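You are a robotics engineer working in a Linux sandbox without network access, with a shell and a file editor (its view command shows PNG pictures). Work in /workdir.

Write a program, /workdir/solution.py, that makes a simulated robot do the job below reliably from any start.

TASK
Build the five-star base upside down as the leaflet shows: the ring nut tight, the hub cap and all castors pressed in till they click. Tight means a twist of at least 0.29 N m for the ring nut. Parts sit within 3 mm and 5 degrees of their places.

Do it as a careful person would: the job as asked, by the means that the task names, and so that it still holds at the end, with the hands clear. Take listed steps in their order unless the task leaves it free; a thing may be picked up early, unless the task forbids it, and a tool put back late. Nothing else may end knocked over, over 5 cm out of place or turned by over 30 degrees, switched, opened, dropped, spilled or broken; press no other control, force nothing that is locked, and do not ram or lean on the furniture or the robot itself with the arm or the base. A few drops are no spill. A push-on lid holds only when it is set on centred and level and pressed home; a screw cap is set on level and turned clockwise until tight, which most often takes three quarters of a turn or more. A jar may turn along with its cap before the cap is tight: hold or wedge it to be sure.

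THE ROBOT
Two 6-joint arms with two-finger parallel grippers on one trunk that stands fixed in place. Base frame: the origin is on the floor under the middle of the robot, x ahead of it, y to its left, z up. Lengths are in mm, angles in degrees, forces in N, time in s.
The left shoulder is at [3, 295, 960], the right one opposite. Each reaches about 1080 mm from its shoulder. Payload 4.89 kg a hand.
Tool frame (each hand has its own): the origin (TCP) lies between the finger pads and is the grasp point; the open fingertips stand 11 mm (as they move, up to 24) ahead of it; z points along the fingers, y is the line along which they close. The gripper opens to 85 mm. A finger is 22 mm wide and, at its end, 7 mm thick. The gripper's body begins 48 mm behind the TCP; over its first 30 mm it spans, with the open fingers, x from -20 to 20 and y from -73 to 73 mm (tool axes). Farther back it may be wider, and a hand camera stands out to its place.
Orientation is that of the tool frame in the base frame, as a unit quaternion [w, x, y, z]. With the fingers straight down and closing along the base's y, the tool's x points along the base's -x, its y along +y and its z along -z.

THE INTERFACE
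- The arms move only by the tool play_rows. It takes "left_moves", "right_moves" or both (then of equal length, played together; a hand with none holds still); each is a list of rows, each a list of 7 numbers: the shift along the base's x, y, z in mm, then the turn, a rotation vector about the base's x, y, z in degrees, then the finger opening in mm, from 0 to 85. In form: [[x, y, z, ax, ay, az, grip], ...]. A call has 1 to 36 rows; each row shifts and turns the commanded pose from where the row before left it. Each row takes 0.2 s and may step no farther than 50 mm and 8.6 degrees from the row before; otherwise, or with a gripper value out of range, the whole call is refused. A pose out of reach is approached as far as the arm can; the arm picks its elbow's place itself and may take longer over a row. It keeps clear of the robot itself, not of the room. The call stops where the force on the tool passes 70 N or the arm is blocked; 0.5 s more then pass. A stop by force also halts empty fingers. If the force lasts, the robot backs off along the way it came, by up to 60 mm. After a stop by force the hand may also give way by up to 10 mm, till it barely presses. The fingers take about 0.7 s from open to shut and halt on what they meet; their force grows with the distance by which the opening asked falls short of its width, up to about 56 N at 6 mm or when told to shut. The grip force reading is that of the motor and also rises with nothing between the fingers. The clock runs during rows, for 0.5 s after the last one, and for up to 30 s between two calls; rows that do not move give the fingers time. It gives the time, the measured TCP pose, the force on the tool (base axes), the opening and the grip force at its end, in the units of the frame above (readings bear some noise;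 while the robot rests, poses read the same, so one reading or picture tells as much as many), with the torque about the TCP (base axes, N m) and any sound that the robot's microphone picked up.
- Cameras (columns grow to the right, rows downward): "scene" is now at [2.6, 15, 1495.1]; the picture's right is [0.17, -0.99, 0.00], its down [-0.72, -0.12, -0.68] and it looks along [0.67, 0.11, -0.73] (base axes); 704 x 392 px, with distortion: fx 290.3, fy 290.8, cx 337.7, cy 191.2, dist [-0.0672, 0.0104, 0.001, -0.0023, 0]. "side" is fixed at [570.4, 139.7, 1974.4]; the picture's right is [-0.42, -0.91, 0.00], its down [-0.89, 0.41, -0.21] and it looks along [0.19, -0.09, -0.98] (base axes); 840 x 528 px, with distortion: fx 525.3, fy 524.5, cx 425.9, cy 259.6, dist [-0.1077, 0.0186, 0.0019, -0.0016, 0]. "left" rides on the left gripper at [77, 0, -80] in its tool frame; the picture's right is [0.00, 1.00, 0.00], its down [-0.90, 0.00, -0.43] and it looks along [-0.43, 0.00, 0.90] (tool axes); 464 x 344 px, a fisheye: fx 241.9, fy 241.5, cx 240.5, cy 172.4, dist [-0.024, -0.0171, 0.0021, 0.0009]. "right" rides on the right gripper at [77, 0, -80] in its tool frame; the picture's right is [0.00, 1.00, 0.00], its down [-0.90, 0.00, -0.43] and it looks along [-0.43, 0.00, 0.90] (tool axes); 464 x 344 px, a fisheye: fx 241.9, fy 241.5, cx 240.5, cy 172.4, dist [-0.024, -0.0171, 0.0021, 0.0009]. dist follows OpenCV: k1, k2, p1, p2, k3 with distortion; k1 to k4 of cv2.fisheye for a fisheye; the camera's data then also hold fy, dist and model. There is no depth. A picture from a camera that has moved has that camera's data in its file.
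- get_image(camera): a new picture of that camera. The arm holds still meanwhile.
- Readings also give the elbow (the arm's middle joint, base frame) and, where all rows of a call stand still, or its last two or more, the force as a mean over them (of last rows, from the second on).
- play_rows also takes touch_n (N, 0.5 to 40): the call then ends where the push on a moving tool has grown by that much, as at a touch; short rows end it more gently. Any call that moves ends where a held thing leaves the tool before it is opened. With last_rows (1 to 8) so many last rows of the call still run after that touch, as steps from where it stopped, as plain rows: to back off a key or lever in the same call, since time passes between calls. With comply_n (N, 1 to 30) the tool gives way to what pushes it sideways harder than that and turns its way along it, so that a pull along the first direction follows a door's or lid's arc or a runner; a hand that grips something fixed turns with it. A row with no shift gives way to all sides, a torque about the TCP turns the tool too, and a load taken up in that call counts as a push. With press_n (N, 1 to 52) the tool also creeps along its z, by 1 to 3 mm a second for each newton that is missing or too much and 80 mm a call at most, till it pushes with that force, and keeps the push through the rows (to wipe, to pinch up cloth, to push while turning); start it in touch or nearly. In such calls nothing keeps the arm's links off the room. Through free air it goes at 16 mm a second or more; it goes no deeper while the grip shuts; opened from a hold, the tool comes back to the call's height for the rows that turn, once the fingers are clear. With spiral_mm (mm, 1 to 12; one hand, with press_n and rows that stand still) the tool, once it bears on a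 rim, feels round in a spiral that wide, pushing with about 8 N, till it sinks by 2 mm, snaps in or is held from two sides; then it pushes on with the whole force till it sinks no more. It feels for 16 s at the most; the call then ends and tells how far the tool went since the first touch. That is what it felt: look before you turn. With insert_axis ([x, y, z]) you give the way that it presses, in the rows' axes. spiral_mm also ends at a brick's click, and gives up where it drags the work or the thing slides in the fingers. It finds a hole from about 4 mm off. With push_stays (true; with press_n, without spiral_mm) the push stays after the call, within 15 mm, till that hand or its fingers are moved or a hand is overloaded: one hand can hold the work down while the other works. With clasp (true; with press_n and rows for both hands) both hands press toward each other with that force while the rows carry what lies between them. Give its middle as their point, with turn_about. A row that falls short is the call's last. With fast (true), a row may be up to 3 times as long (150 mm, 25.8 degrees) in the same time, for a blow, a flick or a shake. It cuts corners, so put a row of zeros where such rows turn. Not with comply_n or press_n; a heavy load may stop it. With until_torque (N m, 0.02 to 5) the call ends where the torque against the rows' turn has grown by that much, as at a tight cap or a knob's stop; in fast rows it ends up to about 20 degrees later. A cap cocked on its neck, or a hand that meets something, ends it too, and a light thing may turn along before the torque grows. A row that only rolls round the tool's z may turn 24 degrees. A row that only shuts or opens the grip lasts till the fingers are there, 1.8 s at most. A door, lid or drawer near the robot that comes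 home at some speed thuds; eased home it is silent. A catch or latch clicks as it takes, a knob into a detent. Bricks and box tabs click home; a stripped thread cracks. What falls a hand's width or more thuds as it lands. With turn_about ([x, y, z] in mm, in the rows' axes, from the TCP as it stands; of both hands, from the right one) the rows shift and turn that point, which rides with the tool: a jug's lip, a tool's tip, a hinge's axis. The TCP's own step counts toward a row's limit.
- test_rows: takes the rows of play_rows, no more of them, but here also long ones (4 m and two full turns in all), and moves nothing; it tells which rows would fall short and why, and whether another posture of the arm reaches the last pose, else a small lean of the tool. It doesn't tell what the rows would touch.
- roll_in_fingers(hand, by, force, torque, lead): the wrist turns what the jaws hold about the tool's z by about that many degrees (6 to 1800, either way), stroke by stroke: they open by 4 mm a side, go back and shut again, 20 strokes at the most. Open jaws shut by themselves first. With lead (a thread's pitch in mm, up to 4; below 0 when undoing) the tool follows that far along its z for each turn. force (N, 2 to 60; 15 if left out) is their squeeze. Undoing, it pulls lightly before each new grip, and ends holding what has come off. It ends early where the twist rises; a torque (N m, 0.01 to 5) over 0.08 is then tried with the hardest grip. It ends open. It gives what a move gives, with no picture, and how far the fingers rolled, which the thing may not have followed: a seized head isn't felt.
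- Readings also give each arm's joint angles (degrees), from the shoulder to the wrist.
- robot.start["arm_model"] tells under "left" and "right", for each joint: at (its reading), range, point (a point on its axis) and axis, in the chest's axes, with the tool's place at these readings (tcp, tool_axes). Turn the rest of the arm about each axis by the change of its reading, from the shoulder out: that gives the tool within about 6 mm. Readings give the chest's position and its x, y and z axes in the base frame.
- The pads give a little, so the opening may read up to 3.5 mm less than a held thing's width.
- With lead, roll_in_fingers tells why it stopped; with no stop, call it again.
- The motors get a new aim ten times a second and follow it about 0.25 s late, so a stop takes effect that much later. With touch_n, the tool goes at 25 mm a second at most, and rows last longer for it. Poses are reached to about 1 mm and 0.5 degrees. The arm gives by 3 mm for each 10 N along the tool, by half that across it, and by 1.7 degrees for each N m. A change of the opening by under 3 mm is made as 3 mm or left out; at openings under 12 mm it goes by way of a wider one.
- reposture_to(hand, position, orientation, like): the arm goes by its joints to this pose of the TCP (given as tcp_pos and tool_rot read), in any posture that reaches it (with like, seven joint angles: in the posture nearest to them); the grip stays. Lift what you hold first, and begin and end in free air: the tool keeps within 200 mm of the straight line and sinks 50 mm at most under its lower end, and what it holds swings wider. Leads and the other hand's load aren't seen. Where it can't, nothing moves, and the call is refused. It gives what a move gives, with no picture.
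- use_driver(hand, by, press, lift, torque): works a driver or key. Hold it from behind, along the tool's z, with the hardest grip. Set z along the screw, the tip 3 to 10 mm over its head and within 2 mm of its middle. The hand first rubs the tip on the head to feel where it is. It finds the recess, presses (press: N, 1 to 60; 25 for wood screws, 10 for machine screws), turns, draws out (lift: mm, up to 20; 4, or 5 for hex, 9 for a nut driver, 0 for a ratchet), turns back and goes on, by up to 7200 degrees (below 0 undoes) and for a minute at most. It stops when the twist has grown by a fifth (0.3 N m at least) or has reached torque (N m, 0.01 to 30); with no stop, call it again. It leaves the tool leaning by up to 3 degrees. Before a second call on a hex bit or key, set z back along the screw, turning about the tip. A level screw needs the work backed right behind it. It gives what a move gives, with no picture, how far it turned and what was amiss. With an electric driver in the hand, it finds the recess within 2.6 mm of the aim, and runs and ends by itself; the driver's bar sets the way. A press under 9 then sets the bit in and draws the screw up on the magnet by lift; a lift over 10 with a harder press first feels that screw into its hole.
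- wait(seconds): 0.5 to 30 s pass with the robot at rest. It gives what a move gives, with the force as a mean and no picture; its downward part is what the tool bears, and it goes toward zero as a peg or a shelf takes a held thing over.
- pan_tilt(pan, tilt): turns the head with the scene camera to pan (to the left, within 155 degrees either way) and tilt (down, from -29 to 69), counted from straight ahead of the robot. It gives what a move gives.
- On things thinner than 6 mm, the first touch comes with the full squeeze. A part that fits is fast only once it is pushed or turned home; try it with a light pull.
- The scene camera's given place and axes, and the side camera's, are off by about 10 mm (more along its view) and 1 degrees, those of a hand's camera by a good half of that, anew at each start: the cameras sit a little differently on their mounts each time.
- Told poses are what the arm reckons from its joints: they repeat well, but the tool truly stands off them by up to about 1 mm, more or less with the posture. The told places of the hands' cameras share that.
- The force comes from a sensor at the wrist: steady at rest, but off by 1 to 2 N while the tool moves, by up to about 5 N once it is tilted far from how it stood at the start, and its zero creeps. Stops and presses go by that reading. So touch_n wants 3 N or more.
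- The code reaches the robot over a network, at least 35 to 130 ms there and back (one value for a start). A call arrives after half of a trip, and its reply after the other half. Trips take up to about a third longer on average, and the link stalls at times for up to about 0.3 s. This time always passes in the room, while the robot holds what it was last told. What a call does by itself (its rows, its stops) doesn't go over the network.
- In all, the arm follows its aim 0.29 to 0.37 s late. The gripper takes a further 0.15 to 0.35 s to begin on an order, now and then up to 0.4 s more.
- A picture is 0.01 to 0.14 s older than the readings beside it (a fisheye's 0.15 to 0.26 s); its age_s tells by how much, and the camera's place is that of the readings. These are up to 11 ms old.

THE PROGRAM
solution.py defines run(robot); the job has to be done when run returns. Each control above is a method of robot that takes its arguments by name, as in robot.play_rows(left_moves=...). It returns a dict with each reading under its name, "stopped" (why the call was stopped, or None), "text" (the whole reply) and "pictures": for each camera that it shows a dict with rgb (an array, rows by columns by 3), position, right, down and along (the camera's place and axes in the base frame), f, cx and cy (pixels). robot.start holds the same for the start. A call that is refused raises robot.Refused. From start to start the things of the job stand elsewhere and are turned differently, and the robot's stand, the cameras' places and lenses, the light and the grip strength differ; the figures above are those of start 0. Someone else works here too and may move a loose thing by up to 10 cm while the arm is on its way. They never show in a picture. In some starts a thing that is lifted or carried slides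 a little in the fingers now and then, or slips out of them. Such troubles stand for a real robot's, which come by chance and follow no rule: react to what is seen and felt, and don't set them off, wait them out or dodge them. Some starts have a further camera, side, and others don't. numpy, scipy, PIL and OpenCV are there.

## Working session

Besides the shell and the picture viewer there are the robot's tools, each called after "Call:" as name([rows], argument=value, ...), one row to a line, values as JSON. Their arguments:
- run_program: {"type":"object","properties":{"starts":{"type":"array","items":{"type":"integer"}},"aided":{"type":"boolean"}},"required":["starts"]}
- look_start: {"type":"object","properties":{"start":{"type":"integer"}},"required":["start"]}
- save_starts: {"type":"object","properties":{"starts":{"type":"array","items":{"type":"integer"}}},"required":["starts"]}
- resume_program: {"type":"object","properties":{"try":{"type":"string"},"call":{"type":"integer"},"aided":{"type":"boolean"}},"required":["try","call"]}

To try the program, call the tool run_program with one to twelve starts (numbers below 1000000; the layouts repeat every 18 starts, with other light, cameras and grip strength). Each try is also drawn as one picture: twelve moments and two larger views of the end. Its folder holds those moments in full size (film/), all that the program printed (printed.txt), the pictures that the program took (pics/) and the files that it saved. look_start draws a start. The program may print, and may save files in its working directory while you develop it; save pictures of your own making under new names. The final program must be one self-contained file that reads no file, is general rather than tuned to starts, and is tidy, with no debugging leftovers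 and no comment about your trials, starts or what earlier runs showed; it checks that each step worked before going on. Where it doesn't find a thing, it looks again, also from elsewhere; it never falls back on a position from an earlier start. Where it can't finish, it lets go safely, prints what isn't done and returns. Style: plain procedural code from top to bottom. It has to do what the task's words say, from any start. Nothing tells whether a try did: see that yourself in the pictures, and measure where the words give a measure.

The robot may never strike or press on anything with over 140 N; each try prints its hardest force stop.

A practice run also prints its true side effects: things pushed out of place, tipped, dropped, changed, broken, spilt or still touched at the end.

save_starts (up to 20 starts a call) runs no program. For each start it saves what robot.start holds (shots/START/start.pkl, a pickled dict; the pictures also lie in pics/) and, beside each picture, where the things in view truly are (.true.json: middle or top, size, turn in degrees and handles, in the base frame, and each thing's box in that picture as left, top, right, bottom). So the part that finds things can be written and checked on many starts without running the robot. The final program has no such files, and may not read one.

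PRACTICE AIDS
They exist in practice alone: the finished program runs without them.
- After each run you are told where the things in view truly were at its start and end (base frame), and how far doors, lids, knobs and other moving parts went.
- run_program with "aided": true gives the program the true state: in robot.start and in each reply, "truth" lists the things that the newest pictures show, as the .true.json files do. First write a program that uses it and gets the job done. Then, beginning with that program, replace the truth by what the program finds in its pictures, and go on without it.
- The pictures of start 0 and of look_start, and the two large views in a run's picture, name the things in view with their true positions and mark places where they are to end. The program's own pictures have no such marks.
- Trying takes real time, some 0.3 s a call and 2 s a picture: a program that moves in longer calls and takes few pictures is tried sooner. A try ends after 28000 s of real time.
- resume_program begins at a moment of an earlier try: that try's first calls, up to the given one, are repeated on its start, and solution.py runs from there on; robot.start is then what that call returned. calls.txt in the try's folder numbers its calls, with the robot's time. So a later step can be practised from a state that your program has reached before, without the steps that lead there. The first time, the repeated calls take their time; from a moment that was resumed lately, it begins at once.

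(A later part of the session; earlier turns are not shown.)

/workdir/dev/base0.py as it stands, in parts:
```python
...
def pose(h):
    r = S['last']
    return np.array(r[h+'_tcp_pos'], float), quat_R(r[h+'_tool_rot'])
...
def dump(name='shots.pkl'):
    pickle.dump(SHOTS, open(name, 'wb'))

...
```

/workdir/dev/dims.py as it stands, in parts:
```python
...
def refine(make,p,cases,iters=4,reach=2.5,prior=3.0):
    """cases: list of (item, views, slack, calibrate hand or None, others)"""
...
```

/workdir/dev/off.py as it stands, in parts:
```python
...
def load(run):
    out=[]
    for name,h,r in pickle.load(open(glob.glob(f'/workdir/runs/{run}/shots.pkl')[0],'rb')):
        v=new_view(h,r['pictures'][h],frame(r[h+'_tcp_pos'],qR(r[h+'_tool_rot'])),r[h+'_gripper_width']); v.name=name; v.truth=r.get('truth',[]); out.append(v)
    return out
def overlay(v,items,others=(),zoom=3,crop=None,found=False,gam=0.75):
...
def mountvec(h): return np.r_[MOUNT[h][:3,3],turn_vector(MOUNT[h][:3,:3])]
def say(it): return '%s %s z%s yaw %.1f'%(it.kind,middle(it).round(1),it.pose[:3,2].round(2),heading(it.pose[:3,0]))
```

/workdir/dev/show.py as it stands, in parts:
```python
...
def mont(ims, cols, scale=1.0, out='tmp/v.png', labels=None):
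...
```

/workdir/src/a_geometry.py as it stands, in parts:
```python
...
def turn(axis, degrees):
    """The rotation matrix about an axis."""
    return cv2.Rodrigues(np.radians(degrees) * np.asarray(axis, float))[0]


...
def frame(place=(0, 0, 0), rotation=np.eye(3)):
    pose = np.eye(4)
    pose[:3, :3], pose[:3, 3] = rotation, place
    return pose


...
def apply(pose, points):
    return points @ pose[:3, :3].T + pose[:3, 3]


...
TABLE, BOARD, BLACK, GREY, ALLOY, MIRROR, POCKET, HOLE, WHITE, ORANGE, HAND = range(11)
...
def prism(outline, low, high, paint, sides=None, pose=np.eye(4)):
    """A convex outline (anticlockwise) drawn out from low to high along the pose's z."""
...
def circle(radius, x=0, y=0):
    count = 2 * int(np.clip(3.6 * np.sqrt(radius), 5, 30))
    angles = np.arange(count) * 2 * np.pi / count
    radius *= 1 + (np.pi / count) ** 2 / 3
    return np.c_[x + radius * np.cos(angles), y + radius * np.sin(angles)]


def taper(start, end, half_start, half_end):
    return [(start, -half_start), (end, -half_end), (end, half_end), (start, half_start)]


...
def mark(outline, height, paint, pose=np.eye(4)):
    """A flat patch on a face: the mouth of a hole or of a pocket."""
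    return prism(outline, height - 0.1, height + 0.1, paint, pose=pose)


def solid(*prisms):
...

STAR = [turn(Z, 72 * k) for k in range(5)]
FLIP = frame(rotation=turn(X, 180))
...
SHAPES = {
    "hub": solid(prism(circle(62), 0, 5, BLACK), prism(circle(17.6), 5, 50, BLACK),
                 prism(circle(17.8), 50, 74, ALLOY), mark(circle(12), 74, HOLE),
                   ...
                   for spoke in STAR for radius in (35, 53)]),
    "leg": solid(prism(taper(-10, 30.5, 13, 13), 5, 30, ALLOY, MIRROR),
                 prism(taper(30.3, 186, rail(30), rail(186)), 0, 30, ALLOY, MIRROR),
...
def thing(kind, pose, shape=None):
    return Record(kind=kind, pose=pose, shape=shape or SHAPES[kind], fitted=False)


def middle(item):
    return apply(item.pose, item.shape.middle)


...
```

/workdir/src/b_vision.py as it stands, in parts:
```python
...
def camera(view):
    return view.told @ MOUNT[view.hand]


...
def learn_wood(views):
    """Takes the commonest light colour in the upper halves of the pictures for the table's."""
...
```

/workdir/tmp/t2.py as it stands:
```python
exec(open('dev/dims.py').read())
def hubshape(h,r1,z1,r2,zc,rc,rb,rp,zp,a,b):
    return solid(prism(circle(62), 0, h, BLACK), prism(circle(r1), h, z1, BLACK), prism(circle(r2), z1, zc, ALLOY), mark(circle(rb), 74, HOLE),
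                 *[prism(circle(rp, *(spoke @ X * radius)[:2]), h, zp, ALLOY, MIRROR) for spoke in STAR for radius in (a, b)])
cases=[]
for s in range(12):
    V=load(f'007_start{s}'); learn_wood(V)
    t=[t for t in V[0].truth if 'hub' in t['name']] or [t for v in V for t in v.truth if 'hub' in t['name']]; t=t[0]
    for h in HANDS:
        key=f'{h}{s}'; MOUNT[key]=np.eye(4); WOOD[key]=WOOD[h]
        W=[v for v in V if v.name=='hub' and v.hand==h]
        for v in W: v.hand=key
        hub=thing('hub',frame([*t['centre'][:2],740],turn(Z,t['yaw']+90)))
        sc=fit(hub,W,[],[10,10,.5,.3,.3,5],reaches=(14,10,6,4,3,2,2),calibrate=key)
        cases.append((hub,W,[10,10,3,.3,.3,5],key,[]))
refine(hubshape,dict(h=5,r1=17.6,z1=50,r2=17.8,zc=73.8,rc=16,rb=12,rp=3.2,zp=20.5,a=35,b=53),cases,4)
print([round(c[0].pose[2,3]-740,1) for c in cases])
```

```bash
cd /workdir; sed -i 's/def hubshape(h,/def hubshape(R,z2,h,/; s/circle(62)/circle(R)/; s/mark(circle(rb), 74, HOLE)/mark(circle(rb), z2, HOLE)/; s/dict(h=5,/dict(R=62,z2=74,h=5,/; s/cases.append((hub,W,\[10,10,3,.3,.3,5\],key,\[\]))/W=[v for v in V if v.hand in (h,key)]; [setattr(v,"hand",key) for v in W]; hub.pose[2,3]=740; cases.append((hub,W,[10,10,.01,.3,.3,5],key,[]))/' tmp/t2.py; echo "print([round(float(np.hypot(*(middle(c[0])-[t for v in c[1] for t in v.truth if 'hub' in t['name']][0]['centre'])[:2])),1) for c in cases])" >> tmp/t2.py; python3 tmp/t2.py | cut -c1-400
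```

```text
score 0.795 {'R': 61.83, 'z2': 73.32, 'h': 4.31, 'r1': 17.15, 'z1': 49.47, 'r2': 17.2, 'zc': 72.16, 'rc': 16.0, 'rb': 11.69, 'rp': 3.16, 'zp': 19.86, 'a': 34.53, 'b': 52.52}
score 0.835 {'R': 61.88, 'z2': 73.21, 'h': 4.05, 'r1': 17.06, 'z1': 49.38, 'r2': 17.1, 'zc': 71.49, 'rc': 16.0, 'rb': 11.64, 'rp': 3.17, 'zp': 19.64, 'a': 34.42, 'b': 52.43}
score 0.842 {'R': 61.92, 'z2': 73.16, 'h': 3.86, 'r1': 17.03, 'z1': 49.35, 'r2': 17.1, 'zc': 71.11, 'rc': 16.0, 'rb': 11.63, 'rp': 3.18, 'zp': 19.52, 'a': 34.39, 'b': 52.39}
score 0.844 {'R': 61.96, 'z2': 73.12, 'h': 3.72, 'r1': 17.03, 'z1': 49.33, 'r2': 17.11, 'zc': 70.88, 'rc': 16.0, 'rb': 11.62, 'rp': 3.18, 'zp': 19.45, 'a': 34.37, 'b': 52.39}
sd {'R': 0.02, 'z2': 0.05, 'h': 0.05, 'r1': 0.03, 'z1': 0.06, 'r2': 0.02, 'zc': 0.06, 'rc': 3.0, 'rb': 0.02, 'rp': 0.01, 'zp': 0.05, 'a': 0.02, 'b': 0.02}
[np.float64(0.0), np.float64(0.0), np.float64(0.0), np.float64(0.0), np.float64(0.0), np.float64(0.0), np.float64(0.0), np.float64(0.0), np.float64(0.0), np.float64(0.0), np.float64(0.0), np.float64(0.0), np.float64(0.0), np.float64(0.0), np.float64(0.0), np.float64(0.0), np.float64(0.0), np.float64(0.0), np.float64(0.0), np.float64(0.0), np.float64(0.0), np.float64(0.0), np.float64(0.0), np.float
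[0.8, 0.7, 0.7, 0.3, 0.5, 1.2, 0.6, 1.1, 0.6, 1.4, 1.6, 0.4, 1.2, 1.0, 0.7, 1.1, 0.3, 0.5, 0.1, 1.1, 0.4, 0.7, 0.4, 0.5]
```

```bash
cd /workdir; python3 - <<'E'
s=open('src/a_geometry.py').read()
a=s.index('    "hub": solid('); b=s.index('    "leg": solid(')
s=s[:a]+'''    "hub": solid(prism(circle(62), 0, 4, BLACK), prism(circle(17.1), 4, 49.5, BLACK),
                 prism(circle(17.1), 49.5, 71.3, ALLOY), mark(circle(11.6), 73.3, HOLE),
                 *[prism(circle(3.2, *(spoke @ X * radius)[:2]), 4, 19.6, ALLOY, MIRROR)
                   for spoke in STAR for radius in (PIN, PIN + 18)]),
'''+s[b:]
s=s.replace('STAR = [','PIN, SOCKET = 34.4, 195     # from the hub\'s axis to a leg\'s first hole, and on to its socket\nSTAR = [')
open('src/a_geometry.py','w').write(s)
E
cat >> dev/off.py <<'E'
def truehub(V): 
    t=[t for v in V for t in v.truth if 'hub' in t['name']][0]; return thing('hub',frame([*t['centre'][:2],740],turn(Z,t['yaw']+90)))
def usecal(s):
    c=pickle.load(open('/workdir/tmp/cal.pkl','rb'))[s]; MOUNT.update(c[0]); WOOD.update(c[1])
E
cat > tmp/t3.py <<'E'
exec(open('dev/off.py').read())
cal={}
for s in range(12):
    V=load(f'007_start{s}'); learn_wood([v for v in V if v.name=='survey'])
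    for h in HANDS:
        MOUNT[h]=np.eye(4); hub=truehub(V); t0=middle(hub)
        W=[v for v in V if v.name=='hub' and v.hand==h]
        sc=fit(hub,W,[],[10,10,.1,.2,.2,5],reaches=(14,10,6,4,3,2,2),calibrate=h)
        print(s,h,round(sc,2),mountvec(h),(middle(hub)-t0).round(1),WOOD[h])
    cal[s]=(dict(MOUNT),dict(WOOD))
pickle.dump(cal,open('tmp/cal.pkl','wb'))
E
python3 tmp/t3.py
cat > tmp/t4.py <<'E'
exec(open('dev/dims.py').read())
usecal(0); V=load('005_start0'); V8=load('008_start0'); V9=load('009_start0')
g=lambda V,*n:[v for v in V if v.name in n]
S=[3,3,.1,.1,.1,3]
def leg(x0,w0,x1,wa,wb,S,rs,rb,rh,h2,p0,pl,pp,t,zt,zp):
    rl=lambda x: wa+(wb-wa)*(x-30)/156
    return solid(prism(taper(x0, x1+.2, w0, w0), 5, zt, ALLOY, MIRROR), prism(taper(x1, 186, wa, wb), 0, zt, ALLOY, MIRROR),
                 prism(circle(rs, S), 0, zt, ALLOY, MIRROR), mark(circle(rb, S), zt, POCKET), mark(circle(rh), zt, HOLE), mark(circle(rh, h2), zt, HOLE),
                 *[mark(taper(x, min(x + pl, 179), rl(x) - t, rl(x + 16) - t), zt, POCKET) for x in p0 + pp * np.arange(8)])
it=thing('leg',frame([638,411,749])); W=g(V,'L3','L4','L5'); W=[v for v in W if camera(v)[2,3]>850]; print(fit(it,W,[],S),say(it))
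refine(leg,dict(x0=-10,w0=13,x1=30.3,wa=15.3,wb=12.5,S=195,rs=16,rb=8.5,rh=3.8,h2=18,p0=33.5,pl=16.5,pp=19.5,t=3.5,zt=30,zp=30),[(it,W,S,None,[])],3)
ims=[overlay(v,[it],crop=460,zoom=2) for v in W[-2:]]
def plate(R,h,rc,H,rb): return solid(prism(circle(R), 0, h, BLACK), prism(circle(rc), h, H, BLACK), mark(circle(rb), H, MIRROR))
it=thing('plate',frame([950,617,749])); W=g(V,'L0'); refine(plate,dict(R=60,h=4,rc=25.5,H=18,rb=18.3),[(it,W,S,None,[])],3); print(say(it))
def nut(R,H,rb): return solid(prism(circle(R), 0, H, ORANGE), mark(circle(rb), H, MIRROR))
it=thing('nut',frame([946,331,740])); W=g(V,'L1'); refine(nut,dict(R=28,H=18,rb=18.2),[(it,W,S,None,[])],3); print(say(it))
def cap(r,h,R,H): return solid(prism(circle(r), 0, h, BLACK), prism(circle(R), h, H, BLACK))
it=thing('cap',frame([922,453,749])); W=g(V,'L2'); refine(cap,dict(r=11.5,h=10,R=19,H=22),[(it,W,S,None,[])],3); print(say(it))
ims+=[overlay(v,[it],crop=460,zoom=5) for v in W[1:]]
def bush(r,h,R,H,rb): return solid(prism(circle(r), 0, h, WHITE,MIRROR), prism(circle(R), h, H, WHITE,MIRROR),mark(circle(rb), H, HOLE))
it=thing('bush',frame([608,-295,740])); W=g(V,'R3'); refine(bush,dict(r=8,h=20,R=12,H=27,rb=5.5),[(it,W,S,None,[])],3); print(say(it))
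ims+=[overlay(v,[it],crop=460,zoom=5) for v in W[:2]]
it=thing('castor',frame([896.5,-430,770.5],turn(Z,-37)@turn(X,-90))); W=g(V,'R1'); print(fit(it,W,[],[3,3,3,3,3,3]),say(it))
ims+=[overlay(v,[it],crop=460,zoom=2.6) for v in W]
it=thing('castor',frame([793,-313,805],turn(Z,-146))); W=g(V,'R2'); print(fit(it,W,[],[3,3,3,5,5,3],reaches=(10,8,6,4,3,2)),say(it))
ims+=[overlay(v,[it],crop=460,zoom=2.6) for v in W[:2]]
mont(ims,4)
E
python3 tmp/t4.py
```

```text
0 left 0.8 [ 0.57 -2.14 13.03 -0.35  0.86  0.14] [-0.3  0.7  0. ] [178. 165. 145.]
0 right 0.8 [-1.87 -3.6   2.17  0.58 -0.43  0.17] [0.3 0.5 0. ] [199. 184. 161.]
1 left 0.82 [ -2.9    4.36 -14.47   0.59   0.66  -0.31] [ 0.8 -0.1  0. ] [190. 178. 152.]
1 right 0.78 [ 6.17 -4.65 -4.18 -0.76  1.14  0.08] [ 0.2 -0.3  0. ] [169. 155. 127.]
2 left 0.83 [-0.8   3.86  0.46  0.4  -0.03  0.5 ] [-0.4  0.4  0. ] [209. 204. 184.]
2 right 0.79 [ 2.22  0.02  9.76 -0.23  0.17 -0.3 ] [0.4 1.1 0. ] [200. 193. 173.]
3 left 0.83 [ 0.21  4.85 -8.81 -0.36  0.18 -0.65] [0.5 0.4 0. ] [190. 178. 164.]
3 right 0.79 [-1.57  2.08 -3.16 -0.2  -0.49 -0.07] [-0.3  1.1  0. ] [171. 165. 152.]
4 left 0.83 [-5.14 -1.17  3.32 -0.06 -0.11  0.19] [-0.6 -0.1  0. ] [211. 185. 148.]
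4 right 0.8 [-5.76  2.91 -5.99 -0.19 -0.03  0.38] [1.1 0.9 0. ] [195. 187. 163.]
5 left 0.83 [ 1.97 -3.29 -6.12 -0.6  -0.38 -0.  ] [0.1 1.6 0. ] [158. 150. 130.]
5 right 0.78 [-0.48 -6.25 -7.87  0.12 -0.32  0.75] [ 0.3 -0.3  0. ] [156.5 148.  123. ]
6 left 0.82 [-6.3   6.46 -8.35  0.12  0.4  -0.15] [-0.2 -1.1  0. ] [188. 175. 155.]
6 right 0.81 [-2.41 -0.85  6.31 -0.16  0.16 -0.29] [-0.6 -0.7  0. ] [177. 164. 147.]
7 left 0.84 [ 0.9   2.72 12.59  0.95  0.24 -0.19] [-0.7  0.2  0. ] [177. 174. 158.]
7 right 0.82 [ 5.5  -0.5   8.22  0.29  0.69  0.1 ] [0.9 0.5 0. ] [168. 161. 144.]
8 left 0.8 [ 1.39 -2.66  9.21 -0.04  0.68 -0.53] [0.3 0.1 0. ] [161. 159. 144.]
8 right 0.8 [ 3.8   7.   -2.42 -0.32  0.55 -0.2 ] [-0.5  0.1  0. ] [153. 147. 126.]
9 left 0.84 [-1.48  5.22 -7.81 -0.36  0.28  0.1 ] [0.1 0.1 0. ] [176. 167. 153.]
9 right 0.8 [ 2.75 -1.14  4.67 -0.02  0.74  0.2 ] [ 0.8 -0.7  0. ] [199. 189. 171.]
10 left 0.84 [-0.36  6.15  7.7  -0.35 -0.01  0.32] [-0.5 -0.   0. ] [184. 168. 138.]
10 right 0.8 [-1.8   3.7   3.16 -0.09  0.02 -0.53] [0.7 0.2 0. ] [173. 155. 124.]
11 left 0.82 [-1.88 -3.47  2.81 -0.13  0.17 -0.06] [-0.4  0.2  0. ] [183. 171. 149.]
11 right 0.82 [ -7.37  -0.74 -14.05   0.16  -0.67   0.2 ] [0.4 0.4 0. ] [203. 190. 172.]
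0.7249681638595932 leg [737.6 411.3 763.9] z[0. 0. 1.] yaw 0.1
score 0.737 {'x0': -9.96, 'w0': 13.02, 'x1': 30.03, 'wa': 15.14, 'wb': 12.29, 'S': 194.54, 'rs': 16.02, 'rb': 8.5, 'rh': 3.78, 'h2': 18.13, 'p0': 33.42, 'pl': 16.38, 'pp': 19.42, 't': 3.3, 'zt': 29.64, 'zp': 30.0}
score 0.772 {'x0': -9.91, 'w0': 13.02, 'x1': 29.98, 'wa': 15.12, 'wb': 12.24, 'S': 194.29, 'rs': 16.0, 'rb': 8.47, 'rh': 3.79, 'h2': 18.18, 'p0': 33.46, 'pl': 16.3, 'pp': 19.38, 't': 3.26, 'zt': 29.74, 'zp': 30.0}
score 0.784 {'x0': -9.84, 'w0': 12.99, 'x1': 29.99, 'wa': 15.09, 'wb': 12.21, 'S': 194.09, 'rs': 15.99, 'rb': 8.42, 'rh': 3.8, 'h2': 18.21, 'p0': 33.51, 'pl': 16.23, 'pp': 19.35, 't': 3.24, 'zt': 29.78, 'zp': 30.0}
sd {'x0': 0.18, 'w0': 0.07, 'x1': 0.28, 'wa': 0.06, 'wb': 0.07, 'S': 0.16, 'rs': 0.08, 'rb': 0.12, 'rh': 0.06, 'h2': 0.17, 'p0': 0.14, 'pl': 0.09, 'pp': 0.02, 't': 0.05, 'zt': 0.08, 'zp': 3.0}
score 0.791 {'R': 59.39, 'h': 3.68, 'rc': 24.92, 'H': 17.98, 'rb': 17.8}
score 0.844 {'R': 59.47, 'h': 3.34, 'rc': 24.89, 'H': 17.78, 'rb': 17.63}
score 0.845 {'R': 59.54, 'h': 3.21, 'rc': 24.92, 'H': 17.72, 'rb': 17.56}
sd {'R': 0.08, 'h': 0.14, 'rc': 0.19, 'H': 0.15, 'rb': 0.23}
plate [948.9 617.8 757.9] z[0. 0. 1.] yaw 3.6
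score 0.523 {'R': 27.45, 'H': 17.79, 'rb': 17.86}
score 0.643 {'R': 27.35, 'H': 17.59, 'rb': 17.73}
score 0.686 {'R': 27.3, 'H': 17.52, 'rb': 17.69}
sd {'R': 0.07, 'H': 0.14, 'rb': 0.13}
nut [946.3 330.5 748.8] z[0. 0. 1.] yaw 2.8
score 0.325 {'r': 10.3, 'h': 10.4, 'R': 18.79, 'H': 21.86}
score 0.517 {'r': 10.12, 'h': 10.48, 'R': 18.68, 'H': 21.36}
score 0.629 {'r': 10.01, 'h': 10.51, 'R': 18.62, 'H': 20.96}
sd {'r': 0.23, 'h': 0.3, 'R': 0.1, 'H': 0.2}
cap [921.6 452.7 759.7] z[0. 0. 1.] yaw 0.4
score 0.705 {'r': 7.87, 'h': 19.96, 'R': 11.92, 'H': 27.02, 'rb': 5.56}
score 0.703 {'r': 7.84, 'h': 19.98, 'R': 11.89, 'H': 27.07, 'rb': 5.58}
score 0.707 {'r': 7.84, 'h': 19.99, 'R': 11.88, 'H': 27.11, 'rb': 5.59}
sd {'r': 0.34, 'h': 0.56, 'R': 0.1, 'H': 0.15, 'rb': 0.12}
bush [ 607.2 -293.9  753.6] z[-0. -0.  1.] yaw 0.0
0.5109580970137012 castor [ 885.  -441.9  770.4] z[ 0.59  0.81 -0.  ] yaw -36.1
0.4031541391054773 castor [ 789.4 -316.2  788.3] z[-0.05 -0.08  1.  ] yaw -150.4
```

View /workdir/tmp/v.png

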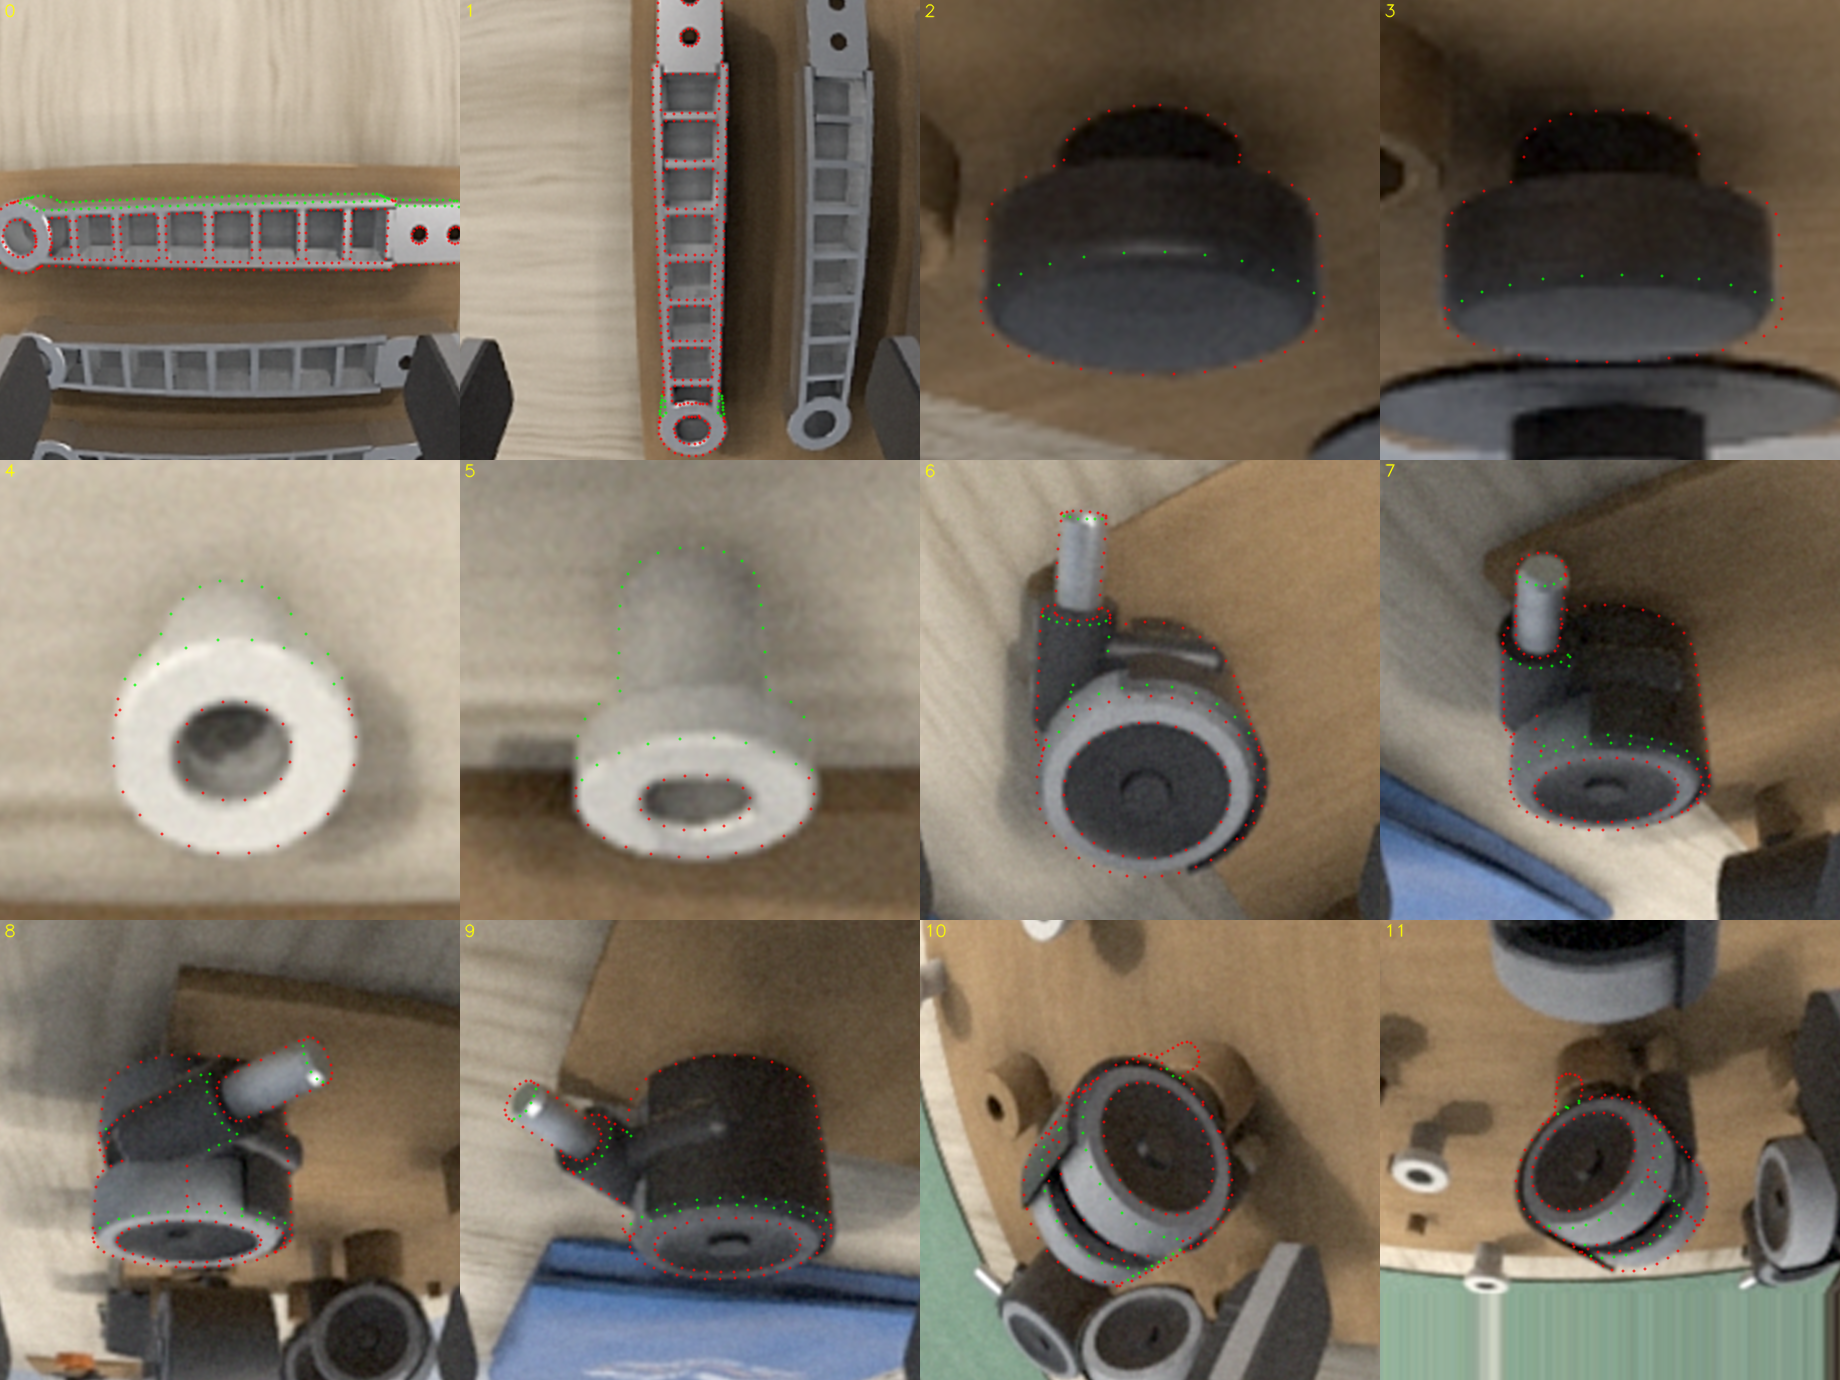

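```bash
cd /workdir; cat > tmp/t4.py <<'E'
exec(open('dev/dims.py').read())
usecal(0); V=load('005_start0'); V8=load('008_start0'); V9=load('009_start0')
g=lambda V,*n:[v for v in V if v.name in n]
def cas(R,W,g,rf,Wf,rc,rh,wh,a0,a1,rb,xb,z0,z1,rs,z2):
    hood=[(rh * np.cos(a), rh * np.sin(a)) for a in np.radians(np.linspace(a0, a1, 14))]
    return solid(prism(circle(R), g, W, GREY, pose=AXLE), prism(circle(R), -W, -g, GREY, pose=AXLE),
                    mark(circle(rf), Wf, BLACK, AXLE), mark(circle(rf), Wf, BLACK, FLIP @ AXLE),
                    prism(circle(rc), -g, g, BLACK, pose=AXLE), prism(hood, -wh, wh, BLACK, pose=AXLE),
                    prism(circle(rb, xb), z1, z0, BLACK), prism(circle(rs, xb), z2, z1, ALLOY))
p=dict(R=24.7,W=20,g=6,rf=18.7,Wf=21,rc=21,rh=27,wh=19,a0=70,a1=205,rb=8,xb=20,z0=0,z1=-34,rs=5,z2=-56)
sh=cas(**p); S=[3,3,3,3,3,3]
C=[(thing('castor',frame([895,-429,770.5],turn(Z,-37)@turn(X,-90)),sh),g(V,'R1')),
   (thing('castor',frame([793,-313,805],turn(Z,34)),sh),g(V,'R2')[:2]),
   (thing('castor',frame([776,-201,805],turn(Z,184)),sh),g(V,'R2')),
   (thing('castor',frame([735,-70,761.5],turn(Z,70)@turn(X,90)),sh),g(V9,'staged'))]
for it,W in C: print(fit(it,W,[],[3,3,3,5,5,3],reaches=(10,8,6,4,3,2)),say(it))
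x=refine(cas,p,[(it,W,S,None,[]) for it,W in C],5)
mont([overlay(v,[it],crop=460,zoom=3.2) for it,W in C for v in W][:12],4)
for it,W in C: print(say(it),it.pose[:3,3].round(1),apply(it.pose,np.array([20,0,-56.])).round(1))
E
python3 tmp/t4.py
```

```text
0.5060543635404882 castor [ 885.1 -441.9  770.7] z[0.6 0.8 0. ] yaw -36.5
0.5887922594392364 castor [ 791.4 -314.2  788.6] z[-0.06 -0.11  0.99] yaw 33.3
0.4486646438572934 castor [ 778.3 -199.   788.9] z[0.09 0.01 1.  ] yaw -176.5
0.3944249973811171 castor [721.2 -67.7 762.9] z[ 0.94 -0.33 -0.02] yaw 70.6
score 0.483 {'R': 24.67, 'W': 20.32, 'g': 6.18, 'rf': 18.81, 'Wf': 21.42, 'rc': 20.35, 'rh': 27.38, 'wh': 19.45, 'a0': 70.82, 'a1': 204.19, 'rb': 8.41, 'xb': 20.08, 'z0': -0.5, 'z1': -34.7, 'rs': 4.93, 'z2': -56.02}
score 0.534 {'R': 24.6, 'W': 20.47, 'g': 6.36, 'rf': 18.86, 'Wf': 21.71, 'rc': 19.93, 'rh': 27.79, 'wh': 19.72, 'a0': 71.57, 'a1': 206.01, 'rb': 8.78, 'xb': 19.71, 'z0': -1.0, 'z1': -35.62, 'rs': 4.96, 'z2': -56.27}
score 0.593 {'R': 24.55, 'W': 20.56, 'g': 6.49, 'rf': 18.87, 'Wf': 21.9, 'rc': 19.65, 'rh': 28.03, 'wh': 19.8, 'a0': 71.9, 'a1': 206.84, 'rb': 8.97, 'xb': 19.57, 'z0': -1.4, 'z1': -36.16, 'rs': 5.02, 'z2': -56.35}
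score 0.616 {'R': 24.5, 'W': 20.61, 'g': 6.57, 'rf': 18.86, 'Wf': 22.05, 'rc': 19.51, 'rh': 28.15, 'wh': 19.82, 'a0': 72.24, 'a1': 206.8, 'rb': 9.05, 'xb': 19.55, 'z0': -1.68, 'z1': -36.46, 'rs': 5.06, 'z2': -56.41}
score 0.619 {'R': 24.48, 'W': 20.66, 'g': 6.62, 'rf': 18.86, 'Wf': 22.14, 'rc': 19.42, 'rh': 28.21, 'wh': 19.83, 'a0': 72.4, 'a1': 206.83, 'rb': 9.08, 'xb': 19.55, 'z0': -1.99, 'z1': -36.59, 'rs': 5.07, 'z2': -56.45}
sd {'R': 0.06, 'W': 0.09, 'g': 0.08, 'rf': 0.05, 'Wf': 0.08, 'rc': 0.3, 'rh': 0.07, 'wh': 0.14, 'a0': 0.62, 'a1': 0.84, 'rb': 0.09, 'xb': 0.17, 'z0': 0.47, 'z1': 0.16, 'rs': 0.07, 'z2': 0.19}
castor [ 885.5 -441.5  769.7] z[ 0.6   0.8  -0.01] yaw -36.5 [ 894.8 -428.5  769.5] [ 877.5 -485.4  770.4]
castor [ 791.7 -315.1  787.7] z[-0.05 -0.12  0.99] yaw 33.4 [ 790.7 -317.1  803.5] [ 809.9 -299.6  750. ]
castor [ 778.5 -199.7  788.7] z[0.1  0.01 0.99] yaw -177.0 [ 780.4 -199.5  804.5] [ 754.9 -201.3  750.8]
castor [721.2 -68.4 761.9] z[ 0.97 -0.25  0.  ] yaw 75.7 [736.6 -72.6 761.9] [687.3 -39.4 762.3]
```

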